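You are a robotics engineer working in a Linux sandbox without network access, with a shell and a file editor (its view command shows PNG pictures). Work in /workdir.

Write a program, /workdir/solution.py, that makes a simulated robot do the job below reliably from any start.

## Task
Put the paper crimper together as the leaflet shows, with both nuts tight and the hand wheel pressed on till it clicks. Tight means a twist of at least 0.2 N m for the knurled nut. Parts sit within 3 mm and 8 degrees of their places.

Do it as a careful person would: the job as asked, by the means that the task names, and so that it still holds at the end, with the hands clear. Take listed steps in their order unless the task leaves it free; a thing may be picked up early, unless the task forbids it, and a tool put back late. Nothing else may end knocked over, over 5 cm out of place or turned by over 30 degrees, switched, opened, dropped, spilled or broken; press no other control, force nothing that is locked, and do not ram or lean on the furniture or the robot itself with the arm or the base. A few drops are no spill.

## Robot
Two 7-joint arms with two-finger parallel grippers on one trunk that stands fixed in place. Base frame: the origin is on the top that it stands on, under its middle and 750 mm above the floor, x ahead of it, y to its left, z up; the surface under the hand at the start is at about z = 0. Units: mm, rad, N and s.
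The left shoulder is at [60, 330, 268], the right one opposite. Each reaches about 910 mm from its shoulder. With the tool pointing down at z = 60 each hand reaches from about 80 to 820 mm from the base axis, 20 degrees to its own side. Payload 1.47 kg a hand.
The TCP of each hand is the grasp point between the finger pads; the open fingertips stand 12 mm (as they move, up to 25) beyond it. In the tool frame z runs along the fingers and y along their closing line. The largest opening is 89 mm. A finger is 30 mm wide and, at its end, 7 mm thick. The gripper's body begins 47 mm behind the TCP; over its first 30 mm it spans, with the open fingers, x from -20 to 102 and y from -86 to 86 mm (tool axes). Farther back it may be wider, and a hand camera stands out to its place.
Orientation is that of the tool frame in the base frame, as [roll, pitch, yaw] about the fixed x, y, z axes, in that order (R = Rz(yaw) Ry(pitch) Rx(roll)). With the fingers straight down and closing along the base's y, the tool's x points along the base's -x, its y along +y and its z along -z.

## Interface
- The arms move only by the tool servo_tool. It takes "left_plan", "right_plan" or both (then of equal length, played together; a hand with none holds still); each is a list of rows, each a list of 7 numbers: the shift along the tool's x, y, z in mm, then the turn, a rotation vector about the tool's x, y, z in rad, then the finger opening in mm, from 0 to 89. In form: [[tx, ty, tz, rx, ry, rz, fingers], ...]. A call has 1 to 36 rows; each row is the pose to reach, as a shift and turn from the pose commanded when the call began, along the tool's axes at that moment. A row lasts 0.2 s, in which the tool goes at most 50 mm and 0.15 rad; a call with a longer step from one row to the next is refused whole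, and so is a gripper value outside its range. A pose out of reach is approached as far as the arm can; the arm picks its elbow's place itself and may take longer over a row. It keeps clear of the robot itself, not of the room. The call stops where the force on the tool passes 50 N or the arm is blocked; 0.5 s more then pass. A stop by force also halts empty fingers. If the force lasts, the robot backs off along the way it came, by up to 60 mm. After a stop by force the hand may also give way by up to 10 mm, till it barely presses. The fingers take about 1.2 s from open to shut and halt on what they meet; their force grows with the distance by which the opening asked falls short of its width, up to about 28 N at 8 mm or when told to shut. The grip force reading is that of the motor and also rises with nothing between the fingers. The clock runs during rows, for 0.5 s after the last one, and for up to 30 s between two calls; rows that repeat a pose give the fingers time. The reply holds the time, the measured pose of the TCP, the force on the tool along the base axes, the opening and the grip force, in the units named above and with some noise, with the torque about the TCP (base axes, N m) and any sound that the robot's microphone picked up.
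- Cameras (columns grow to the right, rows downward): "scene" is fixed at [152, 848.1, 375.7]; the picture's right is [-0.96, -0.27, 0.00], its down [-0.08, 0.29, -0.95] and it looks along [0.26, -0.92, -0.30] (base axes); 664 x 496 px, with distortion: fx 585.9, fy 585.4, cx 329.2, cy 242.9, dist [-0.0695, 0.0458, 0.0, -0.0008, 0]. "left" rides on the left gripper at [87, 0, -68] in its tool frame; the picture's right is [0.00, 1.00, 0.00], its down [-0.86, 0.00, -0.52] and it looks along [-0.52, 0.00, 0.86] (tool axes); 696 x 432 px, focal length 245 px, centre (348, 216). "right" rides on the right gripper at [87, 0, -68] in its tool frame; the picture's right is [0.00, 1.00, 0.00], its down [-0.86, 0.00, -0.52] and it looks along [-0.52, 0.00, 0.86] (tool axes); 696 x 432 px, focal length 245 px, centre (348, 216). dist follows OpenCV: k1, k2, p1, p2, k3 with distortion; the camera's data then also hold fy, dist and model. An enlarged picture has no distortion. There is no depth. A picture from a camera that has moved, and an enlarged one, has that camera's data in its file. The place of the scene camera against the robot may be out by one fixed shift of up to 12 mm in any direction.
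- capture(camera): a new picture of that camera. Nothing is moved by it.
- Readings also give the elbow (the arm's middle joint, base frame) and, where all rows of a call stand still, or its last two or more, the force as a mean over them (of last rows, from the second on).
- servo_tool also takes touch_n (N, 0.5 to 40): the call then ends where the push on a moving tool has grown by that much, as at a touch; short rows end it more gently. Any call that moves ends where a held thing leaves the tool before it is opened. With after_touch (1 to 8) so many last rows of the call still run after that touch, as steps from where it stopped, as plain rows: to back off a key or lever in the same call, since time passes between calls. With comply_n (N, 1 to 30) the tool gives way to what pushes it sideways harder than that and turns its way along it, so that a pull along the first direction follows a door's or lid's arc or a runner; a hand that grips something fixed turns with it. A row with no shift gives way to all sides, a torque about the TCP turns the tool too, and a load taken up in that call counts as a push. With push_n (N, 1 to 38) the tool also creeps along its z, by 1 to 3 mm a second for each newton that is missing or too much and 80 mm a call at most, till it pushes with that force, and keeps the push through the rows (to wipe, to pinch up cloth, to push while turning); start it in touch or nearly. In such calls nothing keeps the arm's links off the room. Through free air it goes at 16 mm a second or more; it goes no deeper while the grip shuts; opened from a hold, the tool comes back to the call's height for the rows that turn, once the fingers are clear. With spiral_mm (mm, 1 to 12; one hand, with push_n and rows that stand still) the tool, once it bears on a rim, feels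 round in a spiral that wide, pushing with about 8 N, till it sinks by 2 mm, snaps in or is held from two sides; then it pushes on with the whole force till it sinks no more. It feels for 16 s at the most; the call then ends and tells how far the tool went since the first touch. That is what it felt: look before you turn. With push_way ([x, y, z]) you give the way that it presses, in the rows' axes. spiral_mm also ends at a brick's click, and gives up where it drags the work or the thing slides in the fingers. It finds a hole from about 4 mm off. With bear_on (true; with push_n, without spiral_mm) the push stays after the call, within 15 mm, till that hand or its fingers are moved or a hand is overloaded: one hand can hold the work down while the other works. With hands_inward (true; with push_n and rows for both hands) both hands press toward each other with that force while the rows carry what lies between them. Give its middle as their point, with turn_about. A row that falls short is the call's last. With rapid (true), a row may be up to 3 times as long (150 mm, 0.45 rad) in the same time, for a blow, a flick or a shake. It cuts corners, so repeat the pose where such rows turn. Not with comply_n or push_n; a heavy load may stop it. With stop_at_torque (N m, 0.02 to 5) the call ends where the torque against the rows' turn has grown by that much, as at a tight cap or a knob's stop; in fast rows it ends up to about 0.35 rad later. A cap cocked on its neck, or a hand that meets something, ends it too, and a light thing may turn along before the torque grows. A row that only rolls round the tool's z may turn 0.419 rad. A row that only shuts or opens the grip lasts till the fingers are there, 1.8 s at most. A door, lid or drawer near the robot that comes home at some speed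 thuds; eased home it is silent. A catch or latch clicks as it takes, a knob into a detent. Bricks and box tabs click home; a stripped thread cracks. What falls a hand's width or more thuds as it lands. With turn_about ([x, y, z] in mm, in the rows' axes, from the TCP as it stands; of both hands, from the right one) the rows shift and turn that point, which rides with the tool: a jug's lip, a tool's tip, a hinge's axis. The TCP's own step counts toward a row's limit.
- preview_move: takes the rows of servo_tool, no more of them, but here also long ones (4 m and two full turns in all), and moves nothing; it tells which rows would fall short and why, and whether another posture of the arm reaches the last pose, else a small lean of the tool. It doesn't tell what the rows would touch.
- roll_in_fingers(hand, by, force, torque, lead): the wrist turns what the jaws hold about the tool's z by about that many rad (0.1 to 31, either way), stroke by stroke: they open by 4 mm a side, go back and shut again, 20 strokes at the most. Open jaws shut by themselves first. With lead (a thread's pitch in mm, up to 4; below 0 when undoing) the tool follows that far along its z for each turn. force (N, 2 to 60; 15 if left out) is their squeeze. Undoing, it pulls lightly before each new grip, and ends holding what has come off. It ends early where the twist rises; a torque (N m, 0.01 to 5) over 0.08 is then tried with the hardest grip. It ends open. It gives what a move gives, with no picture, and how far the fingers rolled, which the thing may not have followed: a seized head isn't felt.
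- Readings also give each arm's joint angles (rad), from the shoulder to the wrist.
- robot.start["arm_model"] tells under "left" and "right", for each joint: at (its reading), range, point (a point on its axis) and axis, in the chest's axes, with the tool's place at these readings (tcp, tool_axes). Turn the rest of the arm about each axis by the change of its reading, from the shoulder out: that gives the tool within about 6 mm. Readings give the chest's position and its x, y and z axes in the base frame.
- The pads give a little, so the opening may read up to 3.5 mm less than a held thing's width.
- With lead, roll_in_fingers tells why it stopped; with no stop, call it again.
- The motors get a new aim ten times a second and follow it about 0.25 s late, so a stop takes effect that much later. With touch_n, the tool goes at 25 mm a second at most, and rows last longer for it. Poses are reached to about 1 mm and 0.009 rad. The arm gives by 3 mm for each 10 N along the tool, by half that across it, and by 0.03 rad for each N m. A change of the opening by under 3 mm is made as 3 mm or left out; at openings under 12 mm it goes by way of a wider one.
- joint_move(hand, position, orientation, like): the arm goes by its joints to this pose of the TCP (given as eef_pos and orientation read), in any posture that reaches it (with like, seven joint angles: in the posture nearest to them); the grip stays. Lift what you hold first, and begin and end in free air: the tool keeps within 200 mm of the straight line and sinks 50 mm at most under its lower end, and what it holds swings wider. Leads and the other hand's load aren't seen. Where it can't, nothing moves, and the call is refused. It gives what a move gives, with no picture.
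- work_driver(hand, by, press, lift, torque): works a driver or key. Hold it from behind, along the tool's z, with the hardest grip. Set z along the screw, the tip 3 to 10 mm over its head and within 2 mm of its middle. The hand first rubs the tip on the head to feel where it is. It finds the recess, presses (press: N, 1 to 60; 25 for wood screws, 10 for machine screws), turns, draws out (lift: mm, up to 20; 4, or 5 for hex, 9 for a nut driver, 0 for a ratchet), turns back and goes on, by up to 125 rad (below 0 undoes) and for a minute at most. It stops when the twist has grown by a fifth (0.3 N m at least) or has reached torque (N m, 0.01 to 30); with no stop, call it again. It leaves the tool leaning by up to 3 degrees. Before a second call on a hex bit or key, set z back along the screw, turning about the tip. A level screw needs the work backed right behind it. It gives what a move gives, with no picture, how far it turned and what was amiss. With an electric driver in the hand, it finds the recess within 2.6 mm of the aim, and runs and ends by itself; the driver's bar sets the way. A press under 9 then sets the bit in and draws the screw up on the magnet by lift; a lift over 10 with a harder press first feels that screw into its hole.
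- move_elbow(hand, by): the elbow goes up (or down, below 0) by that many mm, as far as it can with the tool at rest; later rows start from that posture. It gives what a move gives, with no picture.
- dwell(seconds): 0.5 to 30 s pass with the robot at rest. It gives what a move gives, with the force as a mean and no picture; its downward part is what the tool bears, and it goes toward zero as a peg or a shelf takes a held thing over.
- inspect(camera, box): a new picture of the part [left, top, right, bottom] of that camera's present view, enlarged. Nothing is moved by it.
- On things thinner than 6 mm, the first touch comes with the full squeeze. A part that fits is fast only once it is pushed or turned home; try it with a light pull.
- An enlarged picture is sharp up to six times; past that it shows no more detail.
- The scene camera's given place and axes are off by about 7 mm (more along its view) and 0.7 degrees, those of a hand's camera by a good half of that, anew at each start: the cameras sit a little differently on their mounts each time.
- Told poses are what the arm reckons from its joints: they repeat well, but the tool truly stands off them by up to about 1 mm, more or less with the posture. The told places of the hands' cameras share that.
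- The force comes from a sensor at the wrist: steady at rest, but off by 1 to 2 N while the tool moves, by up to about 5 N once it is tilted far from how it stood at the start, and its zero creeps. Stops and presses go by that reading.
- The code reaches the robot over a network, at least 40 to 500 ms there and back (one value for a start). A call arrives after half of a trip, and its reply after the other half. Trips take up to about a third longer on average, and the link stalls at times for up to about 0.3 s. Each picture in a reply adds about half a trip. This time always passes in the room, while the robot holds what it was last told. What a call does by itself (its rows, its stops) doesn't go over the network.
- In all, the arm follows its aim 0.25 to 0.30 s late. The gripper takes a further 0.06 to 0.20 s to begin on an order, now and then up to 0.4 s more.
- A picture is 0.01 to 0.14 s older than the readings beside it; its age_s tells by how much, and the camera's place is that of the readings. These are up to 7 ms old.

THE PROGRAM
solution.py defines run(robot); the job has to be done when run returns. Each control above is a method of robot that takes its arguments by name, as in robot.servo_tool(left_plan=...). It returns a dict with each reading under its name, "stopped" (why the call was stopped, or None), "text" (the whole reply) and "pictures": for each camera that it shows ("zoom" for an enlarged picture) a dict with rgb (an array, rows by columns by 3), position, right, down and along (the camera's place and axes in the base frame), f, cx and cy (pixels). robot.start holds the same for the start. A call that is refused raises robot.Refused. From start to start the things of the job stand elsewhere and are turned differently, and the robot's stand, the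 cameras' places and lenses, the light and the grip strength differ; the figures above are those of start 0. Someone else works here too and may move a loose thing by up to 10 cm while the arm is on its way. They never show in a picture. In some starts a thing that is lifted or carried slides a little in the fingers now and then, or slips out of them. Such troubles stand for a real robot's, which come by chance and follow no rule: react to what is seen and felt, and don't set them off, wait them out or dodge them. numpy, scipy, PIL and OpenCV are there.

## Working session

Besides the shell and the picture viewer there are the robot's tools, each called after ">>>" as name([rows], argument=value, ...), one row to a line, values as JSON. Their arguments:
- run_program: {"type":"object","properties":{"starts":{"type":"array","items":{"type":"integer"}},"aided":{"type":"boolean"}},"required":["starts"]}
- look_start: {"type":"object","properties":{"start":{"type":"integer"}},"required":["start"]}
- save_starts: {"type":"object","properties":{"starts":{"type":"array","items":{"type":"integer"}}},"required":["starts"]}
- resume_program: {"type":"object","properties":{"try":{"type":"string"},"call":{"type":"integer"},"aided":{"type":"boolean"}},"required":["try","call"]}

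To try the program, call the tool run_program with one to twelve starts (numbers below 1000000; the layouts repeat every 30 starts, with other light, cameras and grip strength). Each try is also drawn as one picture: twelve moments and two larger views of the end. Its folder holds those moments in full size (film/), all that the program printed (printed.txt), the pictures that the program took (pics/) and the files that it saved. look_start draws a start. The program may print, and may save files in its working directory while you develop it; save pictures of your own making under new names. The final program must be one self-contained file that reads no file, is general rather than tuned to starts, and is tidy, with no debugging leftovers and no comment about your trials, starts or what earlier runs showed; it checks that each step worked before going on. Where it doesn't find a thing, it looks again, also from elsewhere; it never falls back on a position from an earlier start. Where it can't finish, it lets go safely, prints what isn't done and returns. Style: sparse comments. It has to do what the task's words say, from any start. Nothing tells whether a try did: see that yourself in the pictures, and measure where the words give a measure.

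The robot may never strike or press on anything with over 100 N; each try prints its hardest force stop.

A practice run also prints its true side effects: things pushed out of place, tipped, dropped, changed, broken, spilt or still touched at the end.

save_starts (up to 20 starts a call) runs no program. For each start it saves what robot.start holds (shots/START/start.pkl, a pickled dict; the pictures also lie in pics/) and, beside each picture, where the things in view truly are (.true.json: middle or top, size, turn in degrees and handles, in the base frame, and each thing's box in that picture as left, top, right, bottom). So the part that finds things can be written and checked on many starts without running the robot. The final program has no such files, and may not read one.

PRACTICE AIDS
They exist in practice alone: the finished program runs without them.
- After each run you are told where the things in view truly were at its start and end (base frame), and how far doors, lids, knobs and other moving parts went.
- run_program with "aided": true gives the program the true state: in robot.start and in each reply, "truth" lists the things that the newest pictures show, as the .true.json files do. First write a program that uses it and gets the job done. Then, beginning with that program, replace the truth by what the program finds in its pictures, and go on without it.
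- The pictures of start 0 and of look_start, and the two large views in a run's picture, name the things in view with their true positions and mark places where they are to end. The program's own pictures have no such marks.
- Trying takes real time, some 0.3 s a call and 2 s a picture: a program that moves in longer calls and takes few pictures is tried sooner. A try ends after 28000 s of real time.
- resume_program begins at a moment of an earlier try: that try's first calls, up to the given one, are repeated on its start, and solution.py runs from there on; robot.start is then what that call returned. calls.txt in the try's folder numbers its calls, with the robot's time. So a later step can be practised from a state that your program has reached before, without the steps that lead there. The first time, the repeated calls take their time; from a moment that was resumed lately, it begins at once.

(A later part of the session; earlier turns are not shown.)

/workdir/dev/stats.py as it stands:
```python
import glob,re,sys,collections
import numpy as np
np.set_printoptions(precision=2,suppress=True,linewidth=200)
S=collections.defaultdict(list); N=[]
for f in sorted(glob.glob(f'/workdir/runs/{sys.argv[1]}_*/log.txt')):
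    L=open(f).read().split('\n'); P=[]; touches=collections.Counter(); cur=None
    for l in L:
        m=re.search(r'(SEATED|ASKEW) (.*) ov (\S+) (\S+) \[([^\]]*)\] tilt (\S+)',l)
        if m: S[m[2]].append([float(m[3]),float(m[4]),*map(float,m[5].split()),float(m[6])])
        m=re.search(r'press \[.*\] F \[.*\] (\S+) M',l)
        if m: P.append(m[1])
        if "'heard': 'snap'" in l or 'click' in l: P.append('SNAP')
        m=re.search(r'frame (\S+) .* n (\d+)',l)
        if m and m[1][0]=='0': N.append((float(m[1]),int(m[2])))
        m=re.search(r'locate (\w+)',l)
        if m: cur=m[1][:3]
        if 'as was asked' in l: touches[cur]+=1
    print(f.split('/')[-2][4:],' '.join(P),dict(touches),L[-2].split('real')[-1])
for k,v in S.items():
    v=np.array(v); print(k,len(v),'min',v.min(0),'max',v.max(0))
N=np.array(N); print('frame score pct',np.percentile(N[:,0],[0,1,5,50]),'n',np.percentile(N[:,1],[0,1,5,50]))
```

>>> run_program(starts=[97,98,99,100,101,102,103,104,105,106,107,109])

```text
start 97: the program ran to its end; ended at 1789 s after 1050 calls; force stops 0; side effects: none; picture: runs/040_start97/film.png
truly, at the start (base frame, mm): crimper frame middle [295.0, 4.0, 70.0], turned -107.0 degrees; bearing block middle [195.0, -324.0, 22.0], turned 63.0 degrees; pressure block middle [295.0, -233.0, 22.0], turned 91.0 degrees; bearing block middle [249.0, -320.0, 22.0], turned -81.0 degrees; pressure block middle [321.0, -114.0, 10.0], turned -144.0 degrees; drive roller middle [211.0, 300.0, 23.0], turned -180.0 degrees; top roller middle [301.0, 311.0, 23.0], turned -180.0 degrees; bridge plate middle [188.0, -124.0, 20.0], turned 180.0 degrees; knurled nut middle [304.0, -392.0, 19.0], turned 113.0 degrees; knurled nut middle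 [387.0, -398.0, 13.0], turned -90.0 degrees; hand wheel middle [183.0, 179.0, 22.0], turned -97.0 degrees; glue nozzle middle [480.0, -345.0, 169.0], turned to 120.0 degrees (shut 0.0, open 120.0); glue bottle collar middle [480.0, -345.0, 150.0], turned -128.0 degrees; wide three-petal cone middle [432.0, 97.0, 18.0], its own corners [[397.0, 130.0, 16.0], [405.0, 57.0, 9.0], [423.0, 57.0, 30.0], [458.0, 103.0, 3.0]], 49% lying open; narrow three-petal cone middle [429.0, 14.0, 27.0], its own corners [[403.0, 43.0, 2.0], [417.0, -24.0, 2.0], [454.0, -14.0, 2.0], [460.0, 41.0, 1.0]], 67% lying open; glue bottle middle [480.0, -345.0, 78.0], turned -128.0 degrees
truly, at the end (base frame, mm): crimper frame middle [295.0, 5.0, 70.0], turned -108.0 degrees; bearing block middle [310.0, 53.0, 27.0], turned 72.0 degrees; pressure block middle [280.0, -42.0, 97.0], turned 72.0 degrees; bearing block middle [280.0, -43.0, 27.0], turned -108.0 degrees; pressure block middle [310.0, 53.0, 97.0], turned -109.0 degrees; drive roller middle [292.0, -4.0, 48.0], turned -18.0 degrees; top roller middle [295.0, 6.0, 76.0], turned 162.0 degrees; bridge plate middle [295.0, 4.0, 125.0], turned -108.0 degrees; knurled nut middle [294.0, 58.0, 130.0], turned -86.0 degrees; knurled nut middle [296.0, -48.0, 130.0], turned -143.0 degrees; hand wheel middle [271.0, -68.0, 48.0], turned -18.0 degrees; rose bouquet middle [427.0, -811.0, 145.0], turned -90.0 degrees; bird house ornament middle [509.0, -607.0, 138.0], turned -144.0 degrees; sixty second key middle [207.0, -589.0, 99.0], slid to -0.0 (shut 0.0, open 2.0); thirty second key middle [207.0, -559.0, 99.0], slid to -0.0 (shut 0.0, open 2.0); faceted vase middle [428.0, -812.0, 86.0], turned -90.0 degrees
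truly, parts that move: glue nozzle turns from 0 (shut) to 120 (open) degrees: 120 at the start, 120 to 120 on the way, 120 at the end; sixty second key slides from 0 (shut) to 2 (open) mm: -0 at the start, -0 to -0 on the way, -0 at the end; thirty second key slides from 0 (shut) to 2 (open) mm: -0 at the start, -0 to -0 on the way, -0 at the end
bearing block: it slipped out of the fingers
bearing block: it is not seen on its seat
bridge plate: it is no longer where it was
nut: it slipped out of the fingers
nut: it is not on its stud
nut: it slipped out of the fingers
hand wheel: the left hand fell short
hand wheel: it slipped out of the fingers
The crimper is together.

start 98: the program ran to its end; ended at 1009 s after 539 calls; force stops 0; side effects: none; picture: runs/040_start98/film.png
truly, at the start (base frame, mm): crimper frame middle [299.0, -14.0, 70.0], turned -108.0 degrees; bearing block middle [246.0, -366.0, 22.0], turned 87.0 degrees; pressure block middle [263.0, -407.0, 22.0], turned 12.0 degrees; bearing block middle [329.0, -236.0, 22.0], turned 81.0 degrees; pressure block middle [366.0, -301.0, 22.0], turned 7.0 degrees; drive roller middle [197.0, 288.0, 23.0], turned 180.0 degrees; top roller middle [287.0, 299.0, 23.0], turned 180.0 degrees; bridge plate middle [226.0, -192.0, 23.0], turned -83.0 degrees; knurled nut middle [184.0, -394.0, 19.0], turned -118.0 degrees; knurled nut middle [342.0, -357.0, 19.0], turned -7.0 degrees; hand wheel middle [342.0, 196.0, 22.0], turned 12.0 degrees; glue nozzle middle [480.0, -345.0, 169.0], turned to 120.0 degrees (shut 0.0, open 120.0); glue bottle collar middle [480.0, -345.0, 150.0], turned -128.0 degrees; glue bottle middle [480.0, -345.0, 78.0], turned -128.0 degrees; narrow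 three-petal cone middle [429.0, 14.0, 27.0], its own corners [[403.0, 43.0, 2.0], [417.0, -24.0, 2.0], [454.0, -14.0, 2.0], [460.0, 41.0, 1.0]], 67% lying open; wide two-petal cone middle [496.0, -36.0, 11.0], its own corners [[466.0, -28.0, 23.0], [486.0, -63.0, 1.0], [497.0, -70.0, 15.0], [514.0, -21.0, 4.0]], 47% lying open
truly, at the end (base frame, mm): crimper frame middle [299.0, -14.0, 70.0], turned -108.0 degrees; bearing block middle [283.0, -62.0, 27.0], turned 71.0 degrees; bearing block middle [315.0, 34.0, 27.0], turned 71.0 degrees; pressure block middle [315.0, 33.0, 97.0], turned 72.0 degrees; drive roller middle [302.0, -5.0, 48.0], turned 161.0 degrees; top roller middle [299.0, -16.0, 76.0], turned 162.0 degrees; bridge plate middle [299.0, -13.0, 125.0], turned -108.0 degrees; knurled nut middle [300.0, -67.0, 130.0], turned -143.0 degrees; knurled nut middle [299.0, 39.0, 130.0], turned -23.0 degrees; hand wheel middle [324.0, 59.0, 48.0], turned 161.0 degrees; rose bouquet middle [427.0, -811.0, 145.0], turned -90.0 degrees; bird house ornament middle [509.0, -607.0, 138.0], turned -144.0 degrees; sixty second key middle [207.0, -589.0, 99.0], slid to -0.0 (shut 0.0, open 2.0); thirty second key middle [207.0, -559.0, 99.0], slid to -0.0 (shut 0.0, open 2.0); small banana bunch middle [637.0, -790.0, 231.0], turned 6.0 degrees; faceted vase middle [428.0, -812.0, 86.0], turned -90.0 degrees
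truly, parts that move: glue nozzle turns from 0 (shut) to 120 (open) degrees: 120 at the start, 120 to 120 on the way, 120 at the end; sixty second key slides from 0 (shut) to 2 (open) mm: -0 at the start, -0 to -0 on the way, -0 at the end; thirty second key slides from 0 (shut) to 2 (open) mm: -0 at the start, -0 to -0 on the way, -0 at the end
The crimper is together.

start 99: the program ran to its end; ended at 959 s after 584 calls; force stops 0; side effects: none; picture: runs/040_start99/film.png
truly, at the start (base frame, mm): crimper frame middle [257.0, -3.0, 70.0], turned -165.0 degrees; bearing block middle [345.0, -313.0, 22.0], turned -145.0 degrees; pressure block middle [230.0, -261.0, 22.0], turned 27.0 degrees; bearing block middle [277.0, -338.0, 22.0], turned 164.0 degrees; pressure block middle [338.0, -367.0, 22.0], turned 16.0 degrees; drive roller middle [218.0, 309.0, 23.0], turned 180.0 degrees; top roller middle [308.0, 320.0, 23.0], turned 180.0 degrees; bridge plate middle [246.0, -168.0, 23.0], turned 142.0 degrees; knurled nut middle [377.0, -225.0, 19.0], turned -76.0 degrees; knurled nut middle [227.0, -336.0, 19.0], turned 67.0 degrees; hand wheel middle [221.0, 199.0, 22.0], turned 12.0 degrees; glue nozzle middle [480.0, -345.0, 169.0], turned to 120.0 degrees (shut 0.0, open 120.0); glue bottle collar middle [480.0, -345.0, 150.0], turned -128.0 degrees; glue bottle middle [480.0, -345.0, 78.0], turned -128.0 degrees; paper bud middle [520.0, -169.0, 4.0], its own corners [[504.0, -158.0, 5.0], [502.0, -172.0, 5.0], [535.0, -175.0, 2.0], [536.0, -171.0, 2.0]], 100% lying open; parts board middle [274.0, -266.0, 5.0], turned -94.0 degrees
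truly, at the end (base frame, mm): crimper frame middle [257.0, -3.0, 70.0], turned -165.0 degrees; bearing block middle [306.0, 11.0, 27.0], turned -165.0 degrees; pressure block middle [305.0, 10.0, 97.0], turned 15.0 degrees; bearing block middle [208.0, -16.0, 27.0], turned -165.0 degrees; pressure block middle [209.0, -16.0, 97.0], turned 15.0 degrees; drive roller middle [266.0, 0.0, 48.0], turned 105.0 degrees; top roller middle [256.0, -3.0, 76.0], turned 105.0 degrees; bridge plate middle [258.0, -2.0, 125.0], turned -165.0 degrees; knurled nut middle [301.0, 27.0, 130.0], turned -101.0 degrees; knurled nut middle [214.0, -32.0, 130.0], turned 39.0 degrees; hand wheel middle [331.0, 18.0, 48.0], turned 105.0 degrees; rose bouquet middle [427.0, -811.0, 145.0], turned -90.0 degrees; bird house ornament middle [509.0, -607.0, 138.0], turned -144.0 degrees; sixty second key middle [207.0, -589.0, 99.0], slid to -0.0 (shut 0.0, open 2.0); thirty second key middle [207.0, -559.0, 99.0], slid to -0.0 (shut 0.0, open 2.0); small banana bunch middle [637.0, -790.0, 231.0], turned 6.0 degrees
truly, parts that move: glue nozzle turns from 0 (shut) to 120 (open) degrees: 120 at the start, 120 to 120 on the way, 120 at the end; sixty second key slides from 0 (shut) to 2 (open) mm: -0 at the start, -0 to -0 on the way, -0 at the end; thirty second key slides from 0 (shut) to 2 (open) mm: -0 at the start, -0 to -0 on the way, -0 at the end
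nut: it is no longer where it was
The crimper is together.

start 100: the program ran to its end; ended at 1397 s after 783 calls; force stops 0; side effects: none; picture: runs/040_start100/film.png
truly, at the start (base frame, mm): crimper frame middle [260.0, -27.0, 70.0], turned -96.0 degrees; bearing block middle [380.0, -309.0, 13.0], turned 72.0 degrees; pressure block middle [377.0, -206.0, 17.0], turned -77.0 degrees; bearing block middle [297.0, -226.0, 22.0], turned -93.0 degrees; pressure block middle [358.0, -333.0, 22.0], turned -128.0 degrees; drive roller middle [184.0, 315.0, 23.0], turned 179.0 degrees; top roller middle [274.0, 325.0, 23.0], turned 179.0 degrees; bridge plate middle [182.0, -207.0, 23.0], turned 143.0 degrees; knurled nut middle [308.0, -171.0, 19.0], turned -145.0 degrees; knurled nut middle [315.0, -276.0, 19.0], turned 75.0 degrees; hand wheel middle [295.0, 140.0, 22.0], turned -40.0 degrees; glue nozzle middle [480.0, -345.0, 169.0], turned to 120.0 degrees (shut 0.0, open 120.0); glue bottle collar middle [480.0, -345.0, 150.0], turned -128.0 degrees; glue bottle middle [480.0, -345.0, 78.0], turned -128.0 degrees; bird house ornament middle [509.0, -607.0, 138.0], turned -144.0 degrees; orange middle [646.0, -526.0, 106.0], turned -41.0 degrees
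truly, at the end (base frame, mm): crimper frame middle [259.0, -29.0, 70.0], turned -95.0 degrees; bearing block middle [254.0, -80.0, 27.0], turned 85.0 degrees; pressure block middle [254.0, -79.0, 97.0], turned -95.0 degrees; bearing block middle [263.0, 21.0, 27.0], turned -94.0 degrees; pressure block middle [263.0, 21.0, 97.0], turned -95.0 degrees; drive roller middle [259.0, -20.0, 48.0], turned 175.0 degrees; top roller middle [258.0, -30.0, 76.0], turned 175.0 degrees; bridge plate middle [258.0, -30.0, 125.0], turned 84.0 degrees; knurled nut middle [271.0, -80.0, 130.0], turned -175.0 degrees; knurled nut middle [246.0, 22.0, 130.0], turned 63.0 degrees; hand wheel middle [265.0, 47.0, 48.0], turned -5.0 degrees; rose bouquet middle [427.0, -811.0, 145.0], turned -90.0 degrees; bird house ornament middle [509.0, -607.0, 138.0], turned -144.0 degrees; sixty second key middle [207.0, -589.0, 99.0], slid to -0.0 (shut 0.0, open 2.0); thirty second key middle [207.0, -559.0, 99.0], slid to -0.0 (shut 0.0, open 2.0); faceted vase middle [428.0, -812.0, 86.0], turned -90.0 degrees
truly, parts that move: glue nozzle turns from 0 (shut) to 120 (open) degrees: 120 at the start, 120 to 120 on the way, 120 at the end; sixty second key slides from 0 (shut) to 2 (open) mm: -0 at the start, -0 to -0 on the way, -0 at the end; thirty second key slides from 0 (shut) to 2 (open) mm: -0 at the start, -0 to -0 on the way, -0 at the end
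nut: the fingers did not close on it
hand wheel: it slipped out of the fingers
hand wheel: it is not seen on its seat
hand wheel: it slipped out of the fingers
The crimper is together.

start 101: the program ran to its end; ended at 1464 s after 747 calls; force stops 0; side effects: none; picture: runs/040_start101/film.png
truly, at the start (base frame, mm): crimper frame middle [299.0, -5.0, 70.0], turned -121.0 degrees; bearing block middle [200.0, -331.0, 22.0], turned -152.0 degrees; pressure block middle [377.0, -268.0, 18.0], turned -122.0 degrees; bearing block middle [388.0, -382.0, 10.0], turned -139.0 degrees; pressure block middle [362.0, -330.0, 22.0], turned 66.0 degrees; drive roller middle [199.0, 304.0, 23.0], turned -177.0 degrees; top roller middle [288.0, 320.0, 23.0], turned -177.0 degrees; bridge plate middle [209.0, -209.0, 23.0], turned 150.0 degrees; knurled nut middle [244.0, -341.0, 19.0], turned -97.0 degrees; knurled nut middle [308.0, -298.0, 19.0], turned -167.0 degrees; hand wheel middle [226.0, 135.0, 22.0], turned 104.0 degrees; wide three-petal cone middle [432.0, 96.0, 18.0], its own corners [[397.0, 130.0, 16.0], [405.0, 57.0, 9.0], [423.0, 57.0, 30.0], [458.0, 102.0, 3.0]], 49% lying open; narrow three-petal cone middle [429.0, 14.0, 27.0], its own corners [[403.0, 43.0, 2.0], [417.0, -24.0, 2.0], [454.0, -14.0, 2.0], [460.0, 41.0, 1.0]], 67% lying open; glue nozzle middle [480.0, -345.0, 169.0], turned to 120.0 degrees (shut 0.0, open 120.0); flattened three-petal cone middle [509.0, 186.0, 12.0], its own corners [[501.0, 207.0, 1.0], [474.0, 158.0, 0.0], [560.0, 142.0, 5.0], [505.0, 208.0, 3.0]], 62% lying open; glue bottle collar middle [480.0, -345.0, 150.0], turned -128.0 degrees
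truly, at the end (base frame, mm): crimper frame middle [299.0, -3.0, 70.0], turned -122.0 degrees; bearing block middle [326.0, 40.0, 27.0], turned -122.0 degrees; pressure block middle [326.0, 40.0, 97.0], turned -122.0 degrees; bearing block middle [273.0, -45.0, 27.0], turned 58.0 degrees; pressure block middle [273.0, -45.0, 97.0], turned 58.0 degrees; drive roller middle [294.0, -11.0, 48.0], turned -32.0 degrees; top roller middle [300.0, -1.0, 76.0], turned 148.0 degrees; bridge plate middle [299.0, -2.0, 125.0], turned -122.0 degrees; knurled nut middle [287.0, -54.0, 130.0], turned -111.0 degrees; knurled nut middle [311.0, 49.0, 130.0], turned 172.0 degrees; hand wheel middle [258.0, -68.0, 48.0], turned 148.0 degrees; rose bouquet middle [427.0, -811.0, 145.0], turned -90.0 degrees; bird house ornament middle [509.0, -607.0, 138.0], turned -144.0 degrees; sixty second key middle [207.0, -589.0, 99.0], slid to -0.0 (shut 0.0, open 2.0); thirty second key middle [207.0, -559.0, 99.0], slid to -0.0 (shut 0.0, open 2.0); small banana bunch middle [637.0, -790.0, 231.0], turned 6.0 degrees
truly, parts that move: glue nozzle turns from 0 (shut) to 120 (open) degrees: 120 at the start, 120 to 120 on the way, 120 at the end; sixty second key slides from 0 (shut) to 2 (open) mm: -0 at the start, -0 to -0 on the way, -0 at the end; thirty second key slides from 0 (shut) to 2 (open) mm: -0 at the start, -0 to -0 on the way, -0 at the end; pink gift box left front ear turns from 90 (shut) to 0 (open) degrees: -0 at the start, -0 to -0 on the way, -0 at the end
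bearing block: it slipped out of the fingers
hand wheel: the left hand fell short
The crimper is together.

start 102: the program ran to its end; ended at 934 s after 537 calls; force stops 0; side effects: none; picture: runs/040_start102/film.png
truly, at the start (base frame, mm): crimper frame middle [231.0, -8.0, 70.0], turned -98.0 degrees; bearing block middle [260.0, -335.0, 22.0], turned -3.0 degrees; pressure block middle [266.0, -288.0, 22.0], turned -41.0 degrees; bearing block middle [335.0, -129.0, 22.0], turned -42.0 degrees; pressure block middle [377.0, -176.0, 22.0], turned 154.0 degrees; drive roller middle [218.0, 280.0, 23.0], turned -175.0 degrees; top roller middle [307.0, 299.0, 23.0], turned -175.0 degrees; bridge plate middle [239.0, -202.0, 23.0], turned -178.0 degrees; knurled nut middle [368.0, -394.0, 19.0], turned 142.0 degrees; knurled nut middle [191.0, -348.0, 19.0], turned -91.0 degrees; hand wheel middle [388.0, 237.0, 14.0], turned -99.0 degrees; wide three-petal cone middle [432.0, 96.0, 18.0], its own corners [[397.0, 130.0, 16.0], [405.0, 57.0, 9.0], [423.0, 57.0, 30.0], [458.0, 102.0, 3.0]], 49% lying open; glue nozzle middle [480.0, -345.0, 169.0], turned to 120.0 degrees (shut 0.0, open 120.0); narrow three-petal cone middle [429.0, 14.0, 27.0], its own corners [[403.0, 43.0, 2.0], [417.0, -24.0, 2.0], [454.0, -14.0, 2.0], [460.0, 41.0, 1.0]], 67% lying open; glue bottle collar middle [480.0, -345.0, 150.0], turned -128.0 degrees; flattened three-petal cone middle [509.0, 186.0, 12.0], its own corners [[501.0, 207.0, 1.0], [474.0, 158.0, 0.0], [560.0, 142.0, 5.0], [505.0, 208.0, 3.0]], 62% lying open
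truly, at the end (base frame, mm): crimper frame middle [230.0, -8.0, 70.0], turned -98.0 degrees; bearing block middle [238.0, 41.0, 27.0], turned -98.0 degrees; pressure block middle [223.0, -58.0, 97.0], turned -98.0 degrees; bearing block middle [223.0, -58.0, 27.0], turned -98.0 degrees; pressure block middle [238.0, 41.0, 97.0], turned 82.0 degrees; drive roller middle [232.0, 1.0, 48.0], turned 172.0 degrees; top roller middle [230.0, -10.0, 76.0], turned 172.0 degrees; bridge plate middle [229.0, -9.0, 125.0], turned -98.0 degrees; knurled nut middle [240.0, -60.0, 130.0], turned 108.0 degrees; knurled nut middle [221.0, 44.0, 130.0], turned -109.0 degrees; hand wheel middle [241.0, 68.0, 48.0], turned -8.0 degrees; rose bouquet middle [427.0, -811.0, 145.0], turned -90.0 degrees; bird house ornament middle [509.0, -607.0, 138.0], turned -144.0 degrees; sixty second key middle [207.0, -589.0, 99.0], slid to -0.0 (shut 0.0, open 2.0); thirty second key middle [207.0, -559.0, 99.0], slid to -0.0 (shut 0.0, open 2.0); small banana bunch middle [637.0, -790.0, 231.0], turned 6.0 degrees
truly, parts that move: glue nozzle turns from 0 (shut) to 120 (open) degrees: 120 at the start, 120 to 120 on the way, 120 at the end; thirty second key slides from 0 (shut) to 2 (open) mm: -0 at the start, -0 to -0 on the way, -0 at the end; sixty second key slides from 0 (shut) to 2 (open) mm: -0 at the start, -0 to -0 on the way, -0 at the end
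The crimper is together.

start 103: the program ran to its end; ended at 1249 s after 632 calls; force stops 0; side effects: none; picture: runs/040_start103/film.png
truly, at the start (base frame, mm): crimper frame middle [215.0, -19.0, 70.0], turned 167.0 degrees; bearing block middle [391.0, -209.0, 10.0], turned 179.0 degrees; pressure block middle [210.0, -431.0, 22.0], turned 70.0 degrees; bearing block middle [248.0, -312.0, 22.0], turned -14.0 degrees; pressure block middle [354.0, -116.0, 10.0], turned -38.0 degrees; drive roller middle [201.0, 316.0, 23.0], turned -178.0 degrees; top roller middle [290.0, 330.0, 23.0], turned -178.0 degrees; bridge plate middle [190.0, -184.0, 23.0], turned 150.0 degrees; knurled nut middle [207.0, -325.0, 19.0], turned -4.0 degrees; knurled nut middle [294.0, -352.0, 19.0], turned -123.0 degrees; hand wheel middle [196.0, 170.0, 22.0], turned 40.0 degrees; glue nozzle middle [480.0, -345.0, 169.0], turned to 120.0 degrees (shut 0.0, open 120.0); glue bottle collar middle [480.0, -345.0, 150.0], turned -128.0 degrees; glue bottle middle [480.0, -345.0, 78.0], turned -128.0 degrees; parts board middle [262.0, -285.0, 5.0], turned -90.0 degrees; paper bud middle [520.0, -169.0, 4.0], its own corners [[504.0, -158.0, 5.0], [502.0, -172.0, 5.0], [535.0, -175.0, 2.0], [536.0, -171.0, 2.0]], 100% lying open
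truly, at the end (base frame, mm): crimper frame middle [215.0, -19.0, 70.0], turned 167.0 degrees; bearing block middle [166.0, -8.0, 27.0], turned -13.0 degrees; pressure block middle [166.0, -7.0, 97.0], turned 167.0 degrees; bearing block middle [264.0, -30.0, 27.0], turned -13.0 degrees; pressure block middle [263.0, -30.0, 97.0], turned 167.0 degrees; drive roller middle [224.0, -21.0, 48.0], turned 77.0 degrees; top roller middle [215.0, -19.0, 76.0], turned -103.0 degrees; bridge plate middle [215.0, -19.0, 125.0], turned 167.0 degrees; knurled nut middle [162.0, -24.0, 130.0], turned -22.0 degrees; knurled nut middle [268.0, -13.0, 130.0], turned -134.0 degrees; hand wheel middle [290.0, -36.0, 48.0], turned 76.0 degrees; rose bouquet middle [427.0, -811.0, 145.0], turned -90.0 degrees; bird house ornament middle [509.0, -607.0, 138.0], turned -144.0 degrees; sixty second key middle [207.0, -589.0, 99.0], slid to -0.0 (shut 0.0, open 2.0); thirty second key middle [207.0, -559.0, 99.0], slid to -0.0 (shut 0.0, open 2.0); small banana bunch middle [637.0, -790.0, 231.0], turned 6.0 degrees
truly, parts that move: glue nozzle turns from 0 (shut) to 120 (open) degrees: 120 at the start, 120 to 120 on the way, 120 at the end; sixty second key slides from 0 (shut) to 2 (open) mm: -0 at the start, -0 to -0 on the way, -0 at the end; thirty second key slides from 0 (shut) to 2 (open) mm: -0 at the start, -0 to -0 on the way, -0 at the end
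The crimper is together.

start 104: the program ran to its end; ended at 1080 s after 600 calls; force stops 0; side effects: none; picture: runs/040_start104/film.png
truly, at the start (base frame, mm): crimper frame middle [303.0, 37.0, 70.0], turned -171.0 degrees; bearing block middle [323.0, -267.0, 22.0], turned -172.0 degrees; pressure block middle [184.0, -395.0, 22.0], turned -19.0 degrees; bearing block middle [347.0, -155.0, 22.0], turned -8.0 degrees; pressure block middle [264.0, -377.0, 22.0], turned -115.0 degrees; drive roller middle [213.0, 310.0, 23.0], turned -173.0 degrees; top roller middle [301.0, 332.0, 23.0], turned -173.0 degrees; bridge plate middle [195.0, -172.0, 23.0], turned 66.0 degrees; knurled nut middle [342.0, -401.0, 19.0], turned 39.0 degrees; knurled nut middle [220.0, -316.0, 19.0], turned -41.0 degrees; hand wheel middle [337.0, 216.0, 22.0], turned 137.0 degrees; glue nozzle middle [480.0, -345.0, 169.0], turned to 120.0 degrees (shut 0.0, open 120.0); glue bottle collar middle [480.0, -345.0, 150.0], turned -128.0 degrees; glue bottle middle [480.0, -345.0, 78.0], turned -128.0 degrees; narrow three-petal cone middle [429.0, 14.0, 27.0], its own corners [[403.0, 43.0, 2.0], [417.0, -24.0, 2.0], [454.0, -14.0, 2.0], [460.0, 41.0, 1.0]], 67% lying open; wide three-petal cone middle [432.0, 96.0, 18.0], its own corners [[397.0, 130.0, 16.0], [405.0, 57.0, 9.0], [423.0, 57.0, 30.0], [458.0, 102.0, 3.0]], 49% lying open
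truly, at the end (base frame, mm): crimper frame middle [303.0, 37.0, 70.0], turned -171.0 degrees; bearing block middle [353.0, 46.0, 27.0], turned -171.0 degrees; pressure block middle [254.0, 29.0, 97.0], turned 10.0 degrees; bearing block middle [254.0, 29.0, 27.0], turned 10.0 degrees; pressure block middle [353.0, 46.0, 97.0], turned -170.0 degrees; drive roller middle [312.0, 39.0, 48.0], turned 100.0 degrees; top roller middle [305.0, 38.0, 76.0], turned 100.0 degrees; bridge plate middle [304.0, 37.0, 125.0], turned 9.0 degrees; knurled nut middle [350.0, 63.0, 130.0], turned 19.0 degrees; knurled nut middle [257.0, 12.0, 130.0], turned -67.0 degrees; hand wheel middle [379.0, 51.0, 48.0], turned -81.0 degrees; rose bouquet middle [427.0, -811.0, 145.0], turned -90.0 degrees; bird house ornament middle [509.0, -607.0, 138.0], turned -144.0 degrees; sixty second key middle [207.0, -589.0, 99.0], slid to -0.0 (shut 0.0, open 2.0); thirty second key middle [207.0, -559.0, 99.0], slid to -0.0 (shut 0.0, open 2.0); small banana bunch middle [637.0, -790.0, 231.0], turned 6.0 degrees
truly, parts that move: glue nozzle turns from 0 (shut) to 120 (open) degrees: 120 at the start, 120 to 120 on the way, 120 at the end; sixty second key slides from 0 (shut) to 2 (open) mm: -0 at the start, -0 to -0 on the way, -0 at the end; thirty second key slides from 0 (shut) to 2 (open) mm: -0 at the start, -0 to -0 on the way, -0 at the end
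The crimper is together.

start 105: the program ran to its end; ended at 1309 s after 700 calls; force stops 0; side effects: none; picture: runs/040_start105/film.png
truly, at the start (base frame, mm): crimper frame middle [229.0, -22.0, 70.0], turned 148.0 degrees; bearing block middle [324.0, -165.0, 22.0], turned -84.0 degrees; pressure block middle [320.0, -416.0, 22.0], turned 177.0 degrees; bearing block middle [348.0, -375.0, 22.0], turned -42.0 degrees; pressure block middle [194.0, -368.0, 22.0], turned -93.0 degrees; drive roller middle [209.0, 314.0, 23.0], turned -174.0 degrees; top roller middle [297.0, 334.0, 23.0], turned -174.0 degrees; bridge plate middle [203.0, -255.0, 23.0], turned 105.0 degrees; knurled nut middle [332.0, -218.0, 19.0], turned 153.0 degrees; knurled nut middle [205.0, -409.0, 19.0], turned 30.0 degrees; hand wheel middle [324.0, 196.0, 22.0], turned 32.0 degrees; sixty second key middle [207.0, -589.0, 99.0], slid to -0.0 (shut 0.0, open 2.0); rose bouquet middle [427.0, -811.0, 145.0], turned -90.0 degrees; thirty second key middle [207.0, -559.0, 99.0], slid to -0.0 (shut 0.0, open 2.0); wide three-petal cone middle [432.0, 97.0, 18.0], its own corners [[397.0, 130.0, 16.0], [405.0, 57.0, 9.0], [423.0, 57.0, 30.0], [458.0, 103.0, 3.0]], 49% lying open; nail lamp middle [249.0, -564.0, 50.0], turned -90.0 degrees
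truly, at the end (base frame, mm): crimper frame middle [229.0, -22.0, 70.0], turned 148.0 degrees; bearing block middle [186.0, 5.0, 27.0], turned -32.0 degrees; pressure block middle [271.0, -48.0, 97.0], turned 148.0 degrees; bearing block middle [271.0, -48.0, 27.0], turned -31.0 degrees; pressure block middle [186.0, 4.0, 97.0], turned -31.0 degrees; drive roller middle [237.0, -26.0, 48.0], turned 59.0 degrees; top roller middle [228.0, -21.0, 76.0], turned -121.0 degrees; bridge plate middle [229.0, -22.0, 125.0], turned 149.0 degrees; knurled nut middle [281.0, -33.0, 130.0], turned 136.0 degrees; knurled nut middle [177.0, -10.0, 130.0], turned 11.0 degrees; hand wheel middle [295.0, -61.0, 48.0], turned 59.0 degrees; rose bouquet middle [427.0, -811.0, 145.0], turned -90.0 degrees; bird house ornament middle [509.0, -607.0, 138.0], turned -144.0 degrees; sixty second key middle [207.0, -589.0, 99.0], slid to -0.0 (shut 0.0, open 2.0); thirty second key middle [207.0, -559.0, 99.0], slid to -0.0 (shut 0.0, open 2.0); small banana bunch middle [637.0, -790.0, 231.0], turned 6.0 degrees
truly, parts that move: sixty second key slides from 0 (shut) to 2 (open) mm: -0 at the start, -0 to -0 on the way, -0 at the end; thirty second key slides from 0 (shut) to 2 (open) mm: -0 at the start, -0 to -0 on the way, -0 at the end; glue nozzle turns from 0 (shut) to 120 (open) degrees: 120 at the start, 120 to 120 on the way, 120 at the end
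bearing block: it is no longer where it was
bearing block: it slipped out of the fingers
hand wheel: it slipped out of the fingers
The crimper is together.

start 106: the program ran to its end; ended at 1064 s after 615 calls; force stops 0; side effects: none; picture: runs/040_start106/film.png
truly, at the start (base frame, mm): crimper frame middle [305.0, 9.0, 70.0], turned -103.0 degrees; bearing block middle [278.0, -315.0, 22.0], turned -145.0 degrees; pressure block middle [238.0, -271.0, 22.0], turned -113.0 degrees; bearing block middle [301.0, -246.0, 22.0], turned -77.0 degrees; pressure block middle [361.0, -396.0, 22.0], turned 146.0 degrees; drive roller middle [212.0, 316.0, 23.0], turned 175.0 degrees; top roller middle [303.0, 319.0, 23.0], turned 175.0 degrees; bridge plate middle [202.0, -165.0, 23.0], turned 82.0 degrees; knurled nut middle [207.0, -417.0, 19.0], turned 151.0 degrees; knurled nut middle [310.0, -136.0, 19.0], turned -78.0 degrees; hand wheel middle [365.0, 196.0, 14.0], turned 45.0 degrees; glue nozzle middle [480.0, -345.0, 169.0], turned to 120.0 degrees (shut 0.0, open 120.0); glue bottle collar middle [480.0, -345.0, 150.0], turned -128.0 degrees; glue bottle middle [480.0, -345.0, 78.0], turned -128.0 degrees; parts board middle [262.0, -285.0, 5.0], turned -90.0 degrees; paper bud middle [520.0, -169.0, 4.0], its own corners [[504.0, -158.0, 5.0], [502.0, -172.0, 5.0], [535.0, -175.0, 2.0], [536.0, -171.0, 2.0]], 100% lying open
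truly, at the end (base frame, mm): crimper frame middle [305.0, 9.0, 70.0], turned -103.0 degrees; bearing block middle [294.0, -40.0, 27.0], turned -103.0 degrees; pressure block middle [294.0, -40.0, 97.0], turned -103.0 degrees; bearing block middle [317.0, 58.0, 27.0], turned -103.0 degrees; pressure block middle [317.0, 57.0, 97.0], turned 77.0 degrees; drive roller middle [303.0, 0.0, 48.0], turned -14.0 degrees; top roller middle [306.0, 10.0, 76.0], turned 166.0 degrees; bridge plate middle [305.0, 10.0, 125.0], turned 77.0 degrees; knurled nut middle [300.0, 62.0, 130.0], turned 77.0 degrees; knurled nut middle [311.0, -44.0, 130.0], turned -95.0 degrees; hand wheel middle [287.0, -66.0, 48.0], turned -14.0 degrees; rose bouquet middle [427.0, -811.0, 145.0], turned -90.0 degrees; bird house ornament middle [509.0, -607.0, 138.0], turned -144.0 degrees; sixty second key middle [207.0, -589.0, 99.0], slid to -0.0 (shut 0.0, open 2.0); thirty second key middle [207.0, -559.0, 99.0], slid to -0.0 (shut 0.0, open 2.0); faceted vase middle [428.0, -812.0, 86.0], turned -90.0 degrees
truly, parts that move: glue nozzle turns from 0 (shut) to 120 (open) degrees: 120 at the start, 120 to 120 on the way, 120 at the end; sixty second key slides from 0 (shut) to 2 (open) mm: -0 at the start, -0 to -0 on the way, -0 at the end; thirty second key slides from 0 (shut) to 2 (open) mm: -0 at the start, -0 to -0 on the way, -0 at the end
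hand wheel: the left hand fell short
The crimper is together.

start 107: the program ran to its end; ended at 1145 s after 562 calls; force stops 0; side effects: none; picture: runs/040_start107/film.png
truly, at the start (base frame, mm): crimper frame middle [295.0, -21.0, 70.0], turned -156.0 degrees; bearing block middle [350.0, -341.0, 22.0], turned -96.0 degrees; pressure block middle [379.0, -400.0, 18.0], turned -118.0 degrees; bearing block middle [315.0, -287.0, 22.0], turned -52.0 degrees; pressure block middle [207.0, -396.0, 22.0], turned 49.0 degrees; drive roller middle [210.0, 308.0, 23.0], turned 172.0 degrees; top roller middle [301.0, 307.0, 23.0], turned 172.0 degrees; bridge plate middle [192.0, -217.0, 23.0], turned 19.0 degrees; knurled nut middle [287.0, -350.0, 19.0], turned 35.0 degrees; knurled nut middle [299.0, -172.0, 19.0], turned 10.0 degrees; hand wheel middle [384.0, 362.0, 14.0], turned 92.0 degrees; glue nozzle middle [480.0, -345.0, 169.0], turned to 120.0 degrees (shut 0.0, open 120.0); glue bottle collar middle [480.0, -345.0, 150.0], turned -128.0 degrees; glue bottle middle [480.0, -345.0, 78.0], turned -128.0 degrees; paper bud middle [520.0, -169.0, 4.0], its own corners [[504.0, -158.0, 5.0], [502.0, -172.0, 5.0], [535.0, -175.0, 2.0], [536.0, -171.0, 2.0]], 100% lying open; parts board middle [262.0, -285.0, 5.0], turned -90.0 degrees
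truly, at the end (base frame, mm): crimper frame middle [295.0, -21.0, 70.0], turned -156.0 degrees; bearing block middle [341.0, -1.0, 27.0], turned -156.0 degrees; pressure block middle [250.0, -41.0, 97.0], turned -156.0 degrees; bearing block middle [249.0, -42.0, 27.0], turned 24.0 degrees; pressure block middle [341.0, -1.0, 97.0], turned 24.0 degrees; drive roller middle [287.0, -25.0, 48.0], turned -66.0 degrees; top roller middle [297.0, -21.0, 76.0], turned 114.0 degrees; bridge plate middle [295.0, -21.0, 125.0], turned 24.0 degrees; knurled nut middle [256.0, -57.0, 130.0], turned 16.0 degrees; knurled nut middle [334.0, 14.0, 130.0], turned -19.0 degrees; hand wheel middle [225.0, -53.0, 48.0], turned 106.0 degrees; rose bouquet middle [427.0, -811.0, 145.0], turned -90.0 degrees; bird house ornament middle [509.0, -607.0, 138.0], turned -144.0 degrees; sixty second key middle [207.0, -589.0, 99.0], slid to -0.0 (shut 0.0, open 2.0); thirty second key middle [207.0, -559.0, 99.0], slid to -0.0 (shut 0.0, open 2.0); small banana bunch middle [637.0, -790.0, 231.0], turned 6.0 degrees
truly, parts that move: glue nozzle turns from 0 (shut) to 120 (open) degrees: 120 at the start, 120 to 120 on the way, 120 at the end; thirty second key slides from 0 (shut) to 2 (open) mm: -0 at the start, -0 to -0 on the way, -0 at the end; sixty second key slides from 0 (shut) to 2 (open) mm: -0 at the start, -0 to -0 on the way, -0 at the end
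The crimper is together.

start 109: the program ran to its end; ended at 1212 s after 572 calls; force stops 0; side effects: none; picture: runs/040_start109/film.png
truly, at the start (base frame, mm): crimper frame middle [248.0, 7.0, 70.0], turned -169.0 degrees; bearing block middle [218.0, -140.0, 22.0], turned 164.0 degrees; pressure block middle [385.0, -326.0, 10.0], turned 135.0 degrees; bearing block middle [389.0, -436.0, 13.0], turned 85.0 degrees; pressure block middle [272.0, -318.0, 22.0], turned 21.0 degrees; drive roller middle [210.0, 302.0, 23.0], turned -171.0 degrees; top roller middle [298.0, 327.0, 23.0], turned -171.0 degrees; bridge plate middle [219.0, -207.0, 23.0], turned -175.0 degrees; knurled nut middle [305.0, -402.0, 19.0], turned -146.0 degrees; knurled nut middle [226.0, -411.0, 19.0], turned -114.0 degrees; hand wheel middle [379.0, 303.0, 14.0], turned -130.0 degrees; glue nozzle middle [480.0, -345.0, 169.0], turned to 120.0 degrees (shut 0.0, open 120.0); glue bottle collar middle [480.0, -345.0, 150.0], turned -128.0 degrees; wide three-petal cone middle [432.0, 96.0, 18.0], its own corners [[397.0, 130.0, 16.0], [405.0, 57.0, 9.0], [423.0, 57.0, 30.0], [458.0, 102.0, 3.0]], 49% lying open; glue bottle middle [480.0, -345.0, 78.0], turned -128.0 degrees; flattened three-petal cone middle [509.0, 186.0, 12.0], its own corners [[501.0, 207.0, 1.0], [474.0, 158.0, 0.0], [560.0, 142.0, 5.0], [505.0, 208.0, 3.0]], 62% lying open
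truly, at the end (base frame, mm): crimper frame middle [248.0, 7.0, 70.0], turned -169.0 degrees; bearing block middle [198.0, -3.0, 27.0], turned -169.0 degrees; pressure block middle [199.0, -3.0, 97.0], turned -169.0 degrees; bearing block middle [297.0, 16.0, 27.0], turned 11.0 degrees; pressure block middle [297.0, 16.0, 97.0], turned 11.0 degrees; drive roller middle [257.0, 9.0, 48.0], turned 101.0 degrees; top roller middle [247.0, 7.0, 76.0], turned 101.0 degrees; bridge plate middle [248.0, 8.0, 125.0], turned -169.0 degrees; knurled nut middle [294.0, 33.0, 130.0], turned -161.0 degrees; knurled nut middle [202.0, -19.0, 130.0], turned -129.0 degrees; hand wheel middle [323.0, 22.0, 48.0], turned 101.0 degrees; rose bouquet middle [427.0, -811.0, 145.0], turned -90.0 degrees; bird house ornament middle [509.0, -607.0, 138.0], turned -144.0 degrees; sixty second key middle [207.0, -589.0, 99.0], slid to -0.0 (shut 0.0, open 2.0); thirty second key middle [207.0, -559.0, 99.0], slid to -0.0 (shut 0.0, open 2.0); small banana bunch middle [637.0, -790.0, 231.0], turned 6.0 degrees
truly, parts that move: glue nozzle turns from 0 (shut) to 120 (open) degrees: 120 at the start, 120 to 120 on the way, 120 at the end; sixty second key slides from 0 (shut) to 2 (open) mm: -0 at the start, -0 to -0 on the way, -0 at the end; thirty second key slides from 0 (shut) to 2 (open) mm: -0 at the start, -0 to -0 on the way, -0 at the end
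The crimper is together.
```

```bash
cd /workdir && cp -r src /tmp/src_040 && python dev/stats.py 040 && for r in 040_start97 040_start101 040_start106 036_start92; do echo == $r; grep -B9 -A1 '>>> hand wheel: the left' runs/$r/log.txt | sed -E "s/\{'stopped': 'in row ([0-9]+)[^}]*\}/stop\1/" | cut -c1-150; done; grep -l 'LOW ELBOW\|ASKEW\|ODD' runs/040*/log.txt
```

```text
start100 7.1 9.6 12.5 16.6 18.8 19.4 SNAP 12.3 {}  2506 cpu 112 grip 28.8
start101 3.3 5.3 6.0 8.3 14.4 15.3 18.5 20.5 21.1 SNAP 16.2 {'pre': 2, 'bri': 1, 'nut': 5}  2502 cpu 98 grip 28.6
start102 7.5 11.3 16.7 18.7 SNAP 8.1 {'nut': 4}  1852 cpu 75 grip 28.7
start103 3.7 6.7 8.0 11.5 14.3 17.7 21.5 SNAP 15.9 {'bea': 3, 'top': 1, 'han': 4}  2262 cpu 91 grip 28.6
start104 2.8 5.4 7.8 9.0 14.4 15.8 19.0 SNAP 13.7 {'pre': 1, 'han': 5}  2170 cpu 83 grip 28.6
start105 5.6 8.2 10.0 12.6 16.3 18.3 SNAP 11.6 {'han': 5}  2342 cpu 96 grip 28.6
start106 0.3 1.7 3.1 6.4 9.6 12.7 14.8 18.6 SNAP 13.6 {'nut': 3, 'han': 1}  2061 cpu 88 grip 28.8
start107 4.1 5.4 8.0 10.8 13.4 17.6 19.6 SNAP 15.3 {'nut': 3}  2084 cpu 80 grip 28.9
start109 5.3 7.4 10.2 13.0 15.9 19.3 SNAP 14.5 {}  2122 cpu 76 grip 26.8
start97 3.9 5.2 7.8 10.4 13.2 16.9 18.2 SNAP 13.3 {'pre': 1, 'nut': 1, 'han': 5}  2963 cpu 137 grip 28.5
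start98 1.6 4.5 7.0 9.6 13.9 16.7 SNAP 9.9 {'nut': 2, 'han': 2}  1925 cpu 66 grip 28.5
start99 2.3 4.5 6.6 10.6 13.2 17.2 SNAP 12.4 {'top': 2, 'nut': 1, 'han': 6}  1953 cpu 82 grip 28.6
bearing block 24 min [ 0.52  0.78 -0.9  -0.5  -1.8   0.  ] max [ 0.92  0.87  0.7   0.4  -0.1   0.02]
drive roller 12 min [ 0.84  0.74 -1.4  -0.7  -0.6   0.  ] max [ 0.95  0.81  1.8   0.6  -0.1   0.01]
top roller 12 min [ 0.72  0.75 -1.9  -0.9  -1.9   0.  ] max [ 0.9   0.85  1.5   0.4  -1.3   0.  ]
pressure block 24 min [ 0.68  0.72 -0.5  -0.4  -1.9   0.  ] max [0.96 0.87 0.6  0.5  0.5  0.02]
bridge plate 12 min [ 0.98  0.71 -0.6  -0.7  -0.5   0.  ] max [0.99 0.8  0.7  1.2  0.1  0.01]
nut 24 min [ 0.63  0.51 -0.6  -0.4  -1.1   0.  ] max [0.75 0.73 0.8  0.4  0.8  0.01]
hand wheel 12 min [ 0.64  0.53 -0.9  -0.6  -2.2   0.  ] max [0.89 0.76 0.6  0.9  4.3  0.01]
frame score pct [0.46 0.48 0.55 0.67] n [ 57.    93.31 137.1  346.5 ]
== 040_start97
#846 1433s   twist [ 8.  0. 13. 25. 31.]
#846 1433s   release None F [ 0.6  1.3 -0.1] lean 0
#860 1453s locate hand wheel [184. 180.] -> [184.7 179.1  24.5][  0.   0. 113.] up [0. 0. 1.] 0.66 3
#860 1453s plan left c2.8 w45 g13 60>33 seat
#868 1477s picked ov 0.95 0.74 op 44.4 held [-0.   0.   0.1] F [-0.5  0.6 -0.1]
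#868 1477s insert
#870 1481s   load 0.82 [0.8 0.1 0.9][ 0.1 -0.2 -0.2] raw [0.8 0.1 0.9] net [0.8 0.1 0.9]
#871 1481s   frame 0.66 [ 0.9  0.7 -1.3][0.  0.2 0.2] n 198
#872 1486s insert FAILED the left hand fell short 0.66
>>> hand wheel: the left hand fell short
#874 1487s load 0.82 [ 0.  0. -0.][ 0.  -0.  -0.1] raw [0.9 0.1 0.9] net [0.8 0.1 0.9]
== 040_start101
#621 1210s   twist [22. 16. 12.  7.  3. 21. 33.]
#621 1210s   release None F [ 1.4 -2.9 -0.2] lean 0
#635 1232s locate hand wheel [224. 138.] -> [224.3 136.   24.5][  0.   0. 135.] up [0. 0. 1.] 0.60 3
#635 1232s plan left c2.7 w45 g13 60>33 seat
#643 1257s picked ov 0.95 0.84 op 44.6 held [0.4 0.  0.3] F [-1.4  0.9 -1.4]
#643 1257s insert
#645 1261s   load 0.86 [-0.3  0.1 -0.5][-0.5  0.1  0.3] raw [-0.2  0.1 -0.6] net [-0.3  0.1 -0.5]
#646 1261s   frame 0.74 [-1.1  0.2 -0.5][-0.   0.2  0.1] n 196
#647 1268s insert FAILED the left hand fell short 0.74
>>> hand wheel: the left hand fell short
#649 1269s load 0.86 [-0.  0.  0.][-0.1  0.1  0. ] raw [-0.2  0.1 -0.6] net [-0.3  0.1 -0.5]
== 040_start106
#489 847s   twist [ 6.  5. 20. 34.]
#489 847s   release None F [ 0.9 -0.4  0. ] lean 0
#503 866s locate hand wheel [364. 196.] -> [364.1 195.2  17. ][  -7.    6. -105.] up [ 0.  -0.1  1. ] 0.55 3
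#503 866s plan left c3.5 w45 g13 60>33 seat
#511 888s picked ov 0.86 0.93 op 44.4 held [-0.   0.  -0.3] F [-0.2  0.7 -0.6]
#511 888s insert
#513 892s   load 0.89 [ 0.3 -0.2  0.3][ 0.2  0.1 -0. ] raw [ 0.4 -0.2  0.3] net [ 0.3 -0.2  0.3]
#514 892s   frame 0.70 [ 0.3 -1.1 -1. ][-0.1 -0.2  0.2] n 194
#515 900s insert FAILED the left hand fell short 0.70
>>> hand wheel: the left hand fell short
#517 902s load 0.89 [-0. -0. -0.][0. 0. 0.] raw [ 0.4 -0.2  0.3] net [ 0.3 -0.2  0.3]
== 036_start92
#517 909s   twist [ 6. 15. 27. 38.]
#517 909s   release None F [0.4 0.8 0.8] lean 0
#531 927s locate hand wheel [294. 192.] -> [295.5 189.5  24.5][ -0.   0. -49.] up [-0. -0.  1.] 0.64 3
#531 927s plan left c2.9 w45 g13 60>33 seat
#539 950s picked ov 0.95 0.81 op 44.5 held [-0.5  0.  -0.1] F [ 0.9 -0.2 -0.7]
#539 950s insert
#541 955s   load 0.90 [0.5 0.  0.3][ 0.5  0.2 -0.4] raw [ 0.8  0.  -0. ] net [0.5 0.  0.3]
#542 955s   frame 0.70 [ 1.4 -0.6  0.7][-0.1 -0.1  0. ] n 199
#543 963s insert FAILED the left hand fell short 0.70
>>> hand wheel: the left hand fell short
#545 964s load 0.90 [ 0.  0. -0.][ 0.1  0.  -0.1] raw [ 0.8  0.  -0. ] net [0.5 0.  0.3]
```

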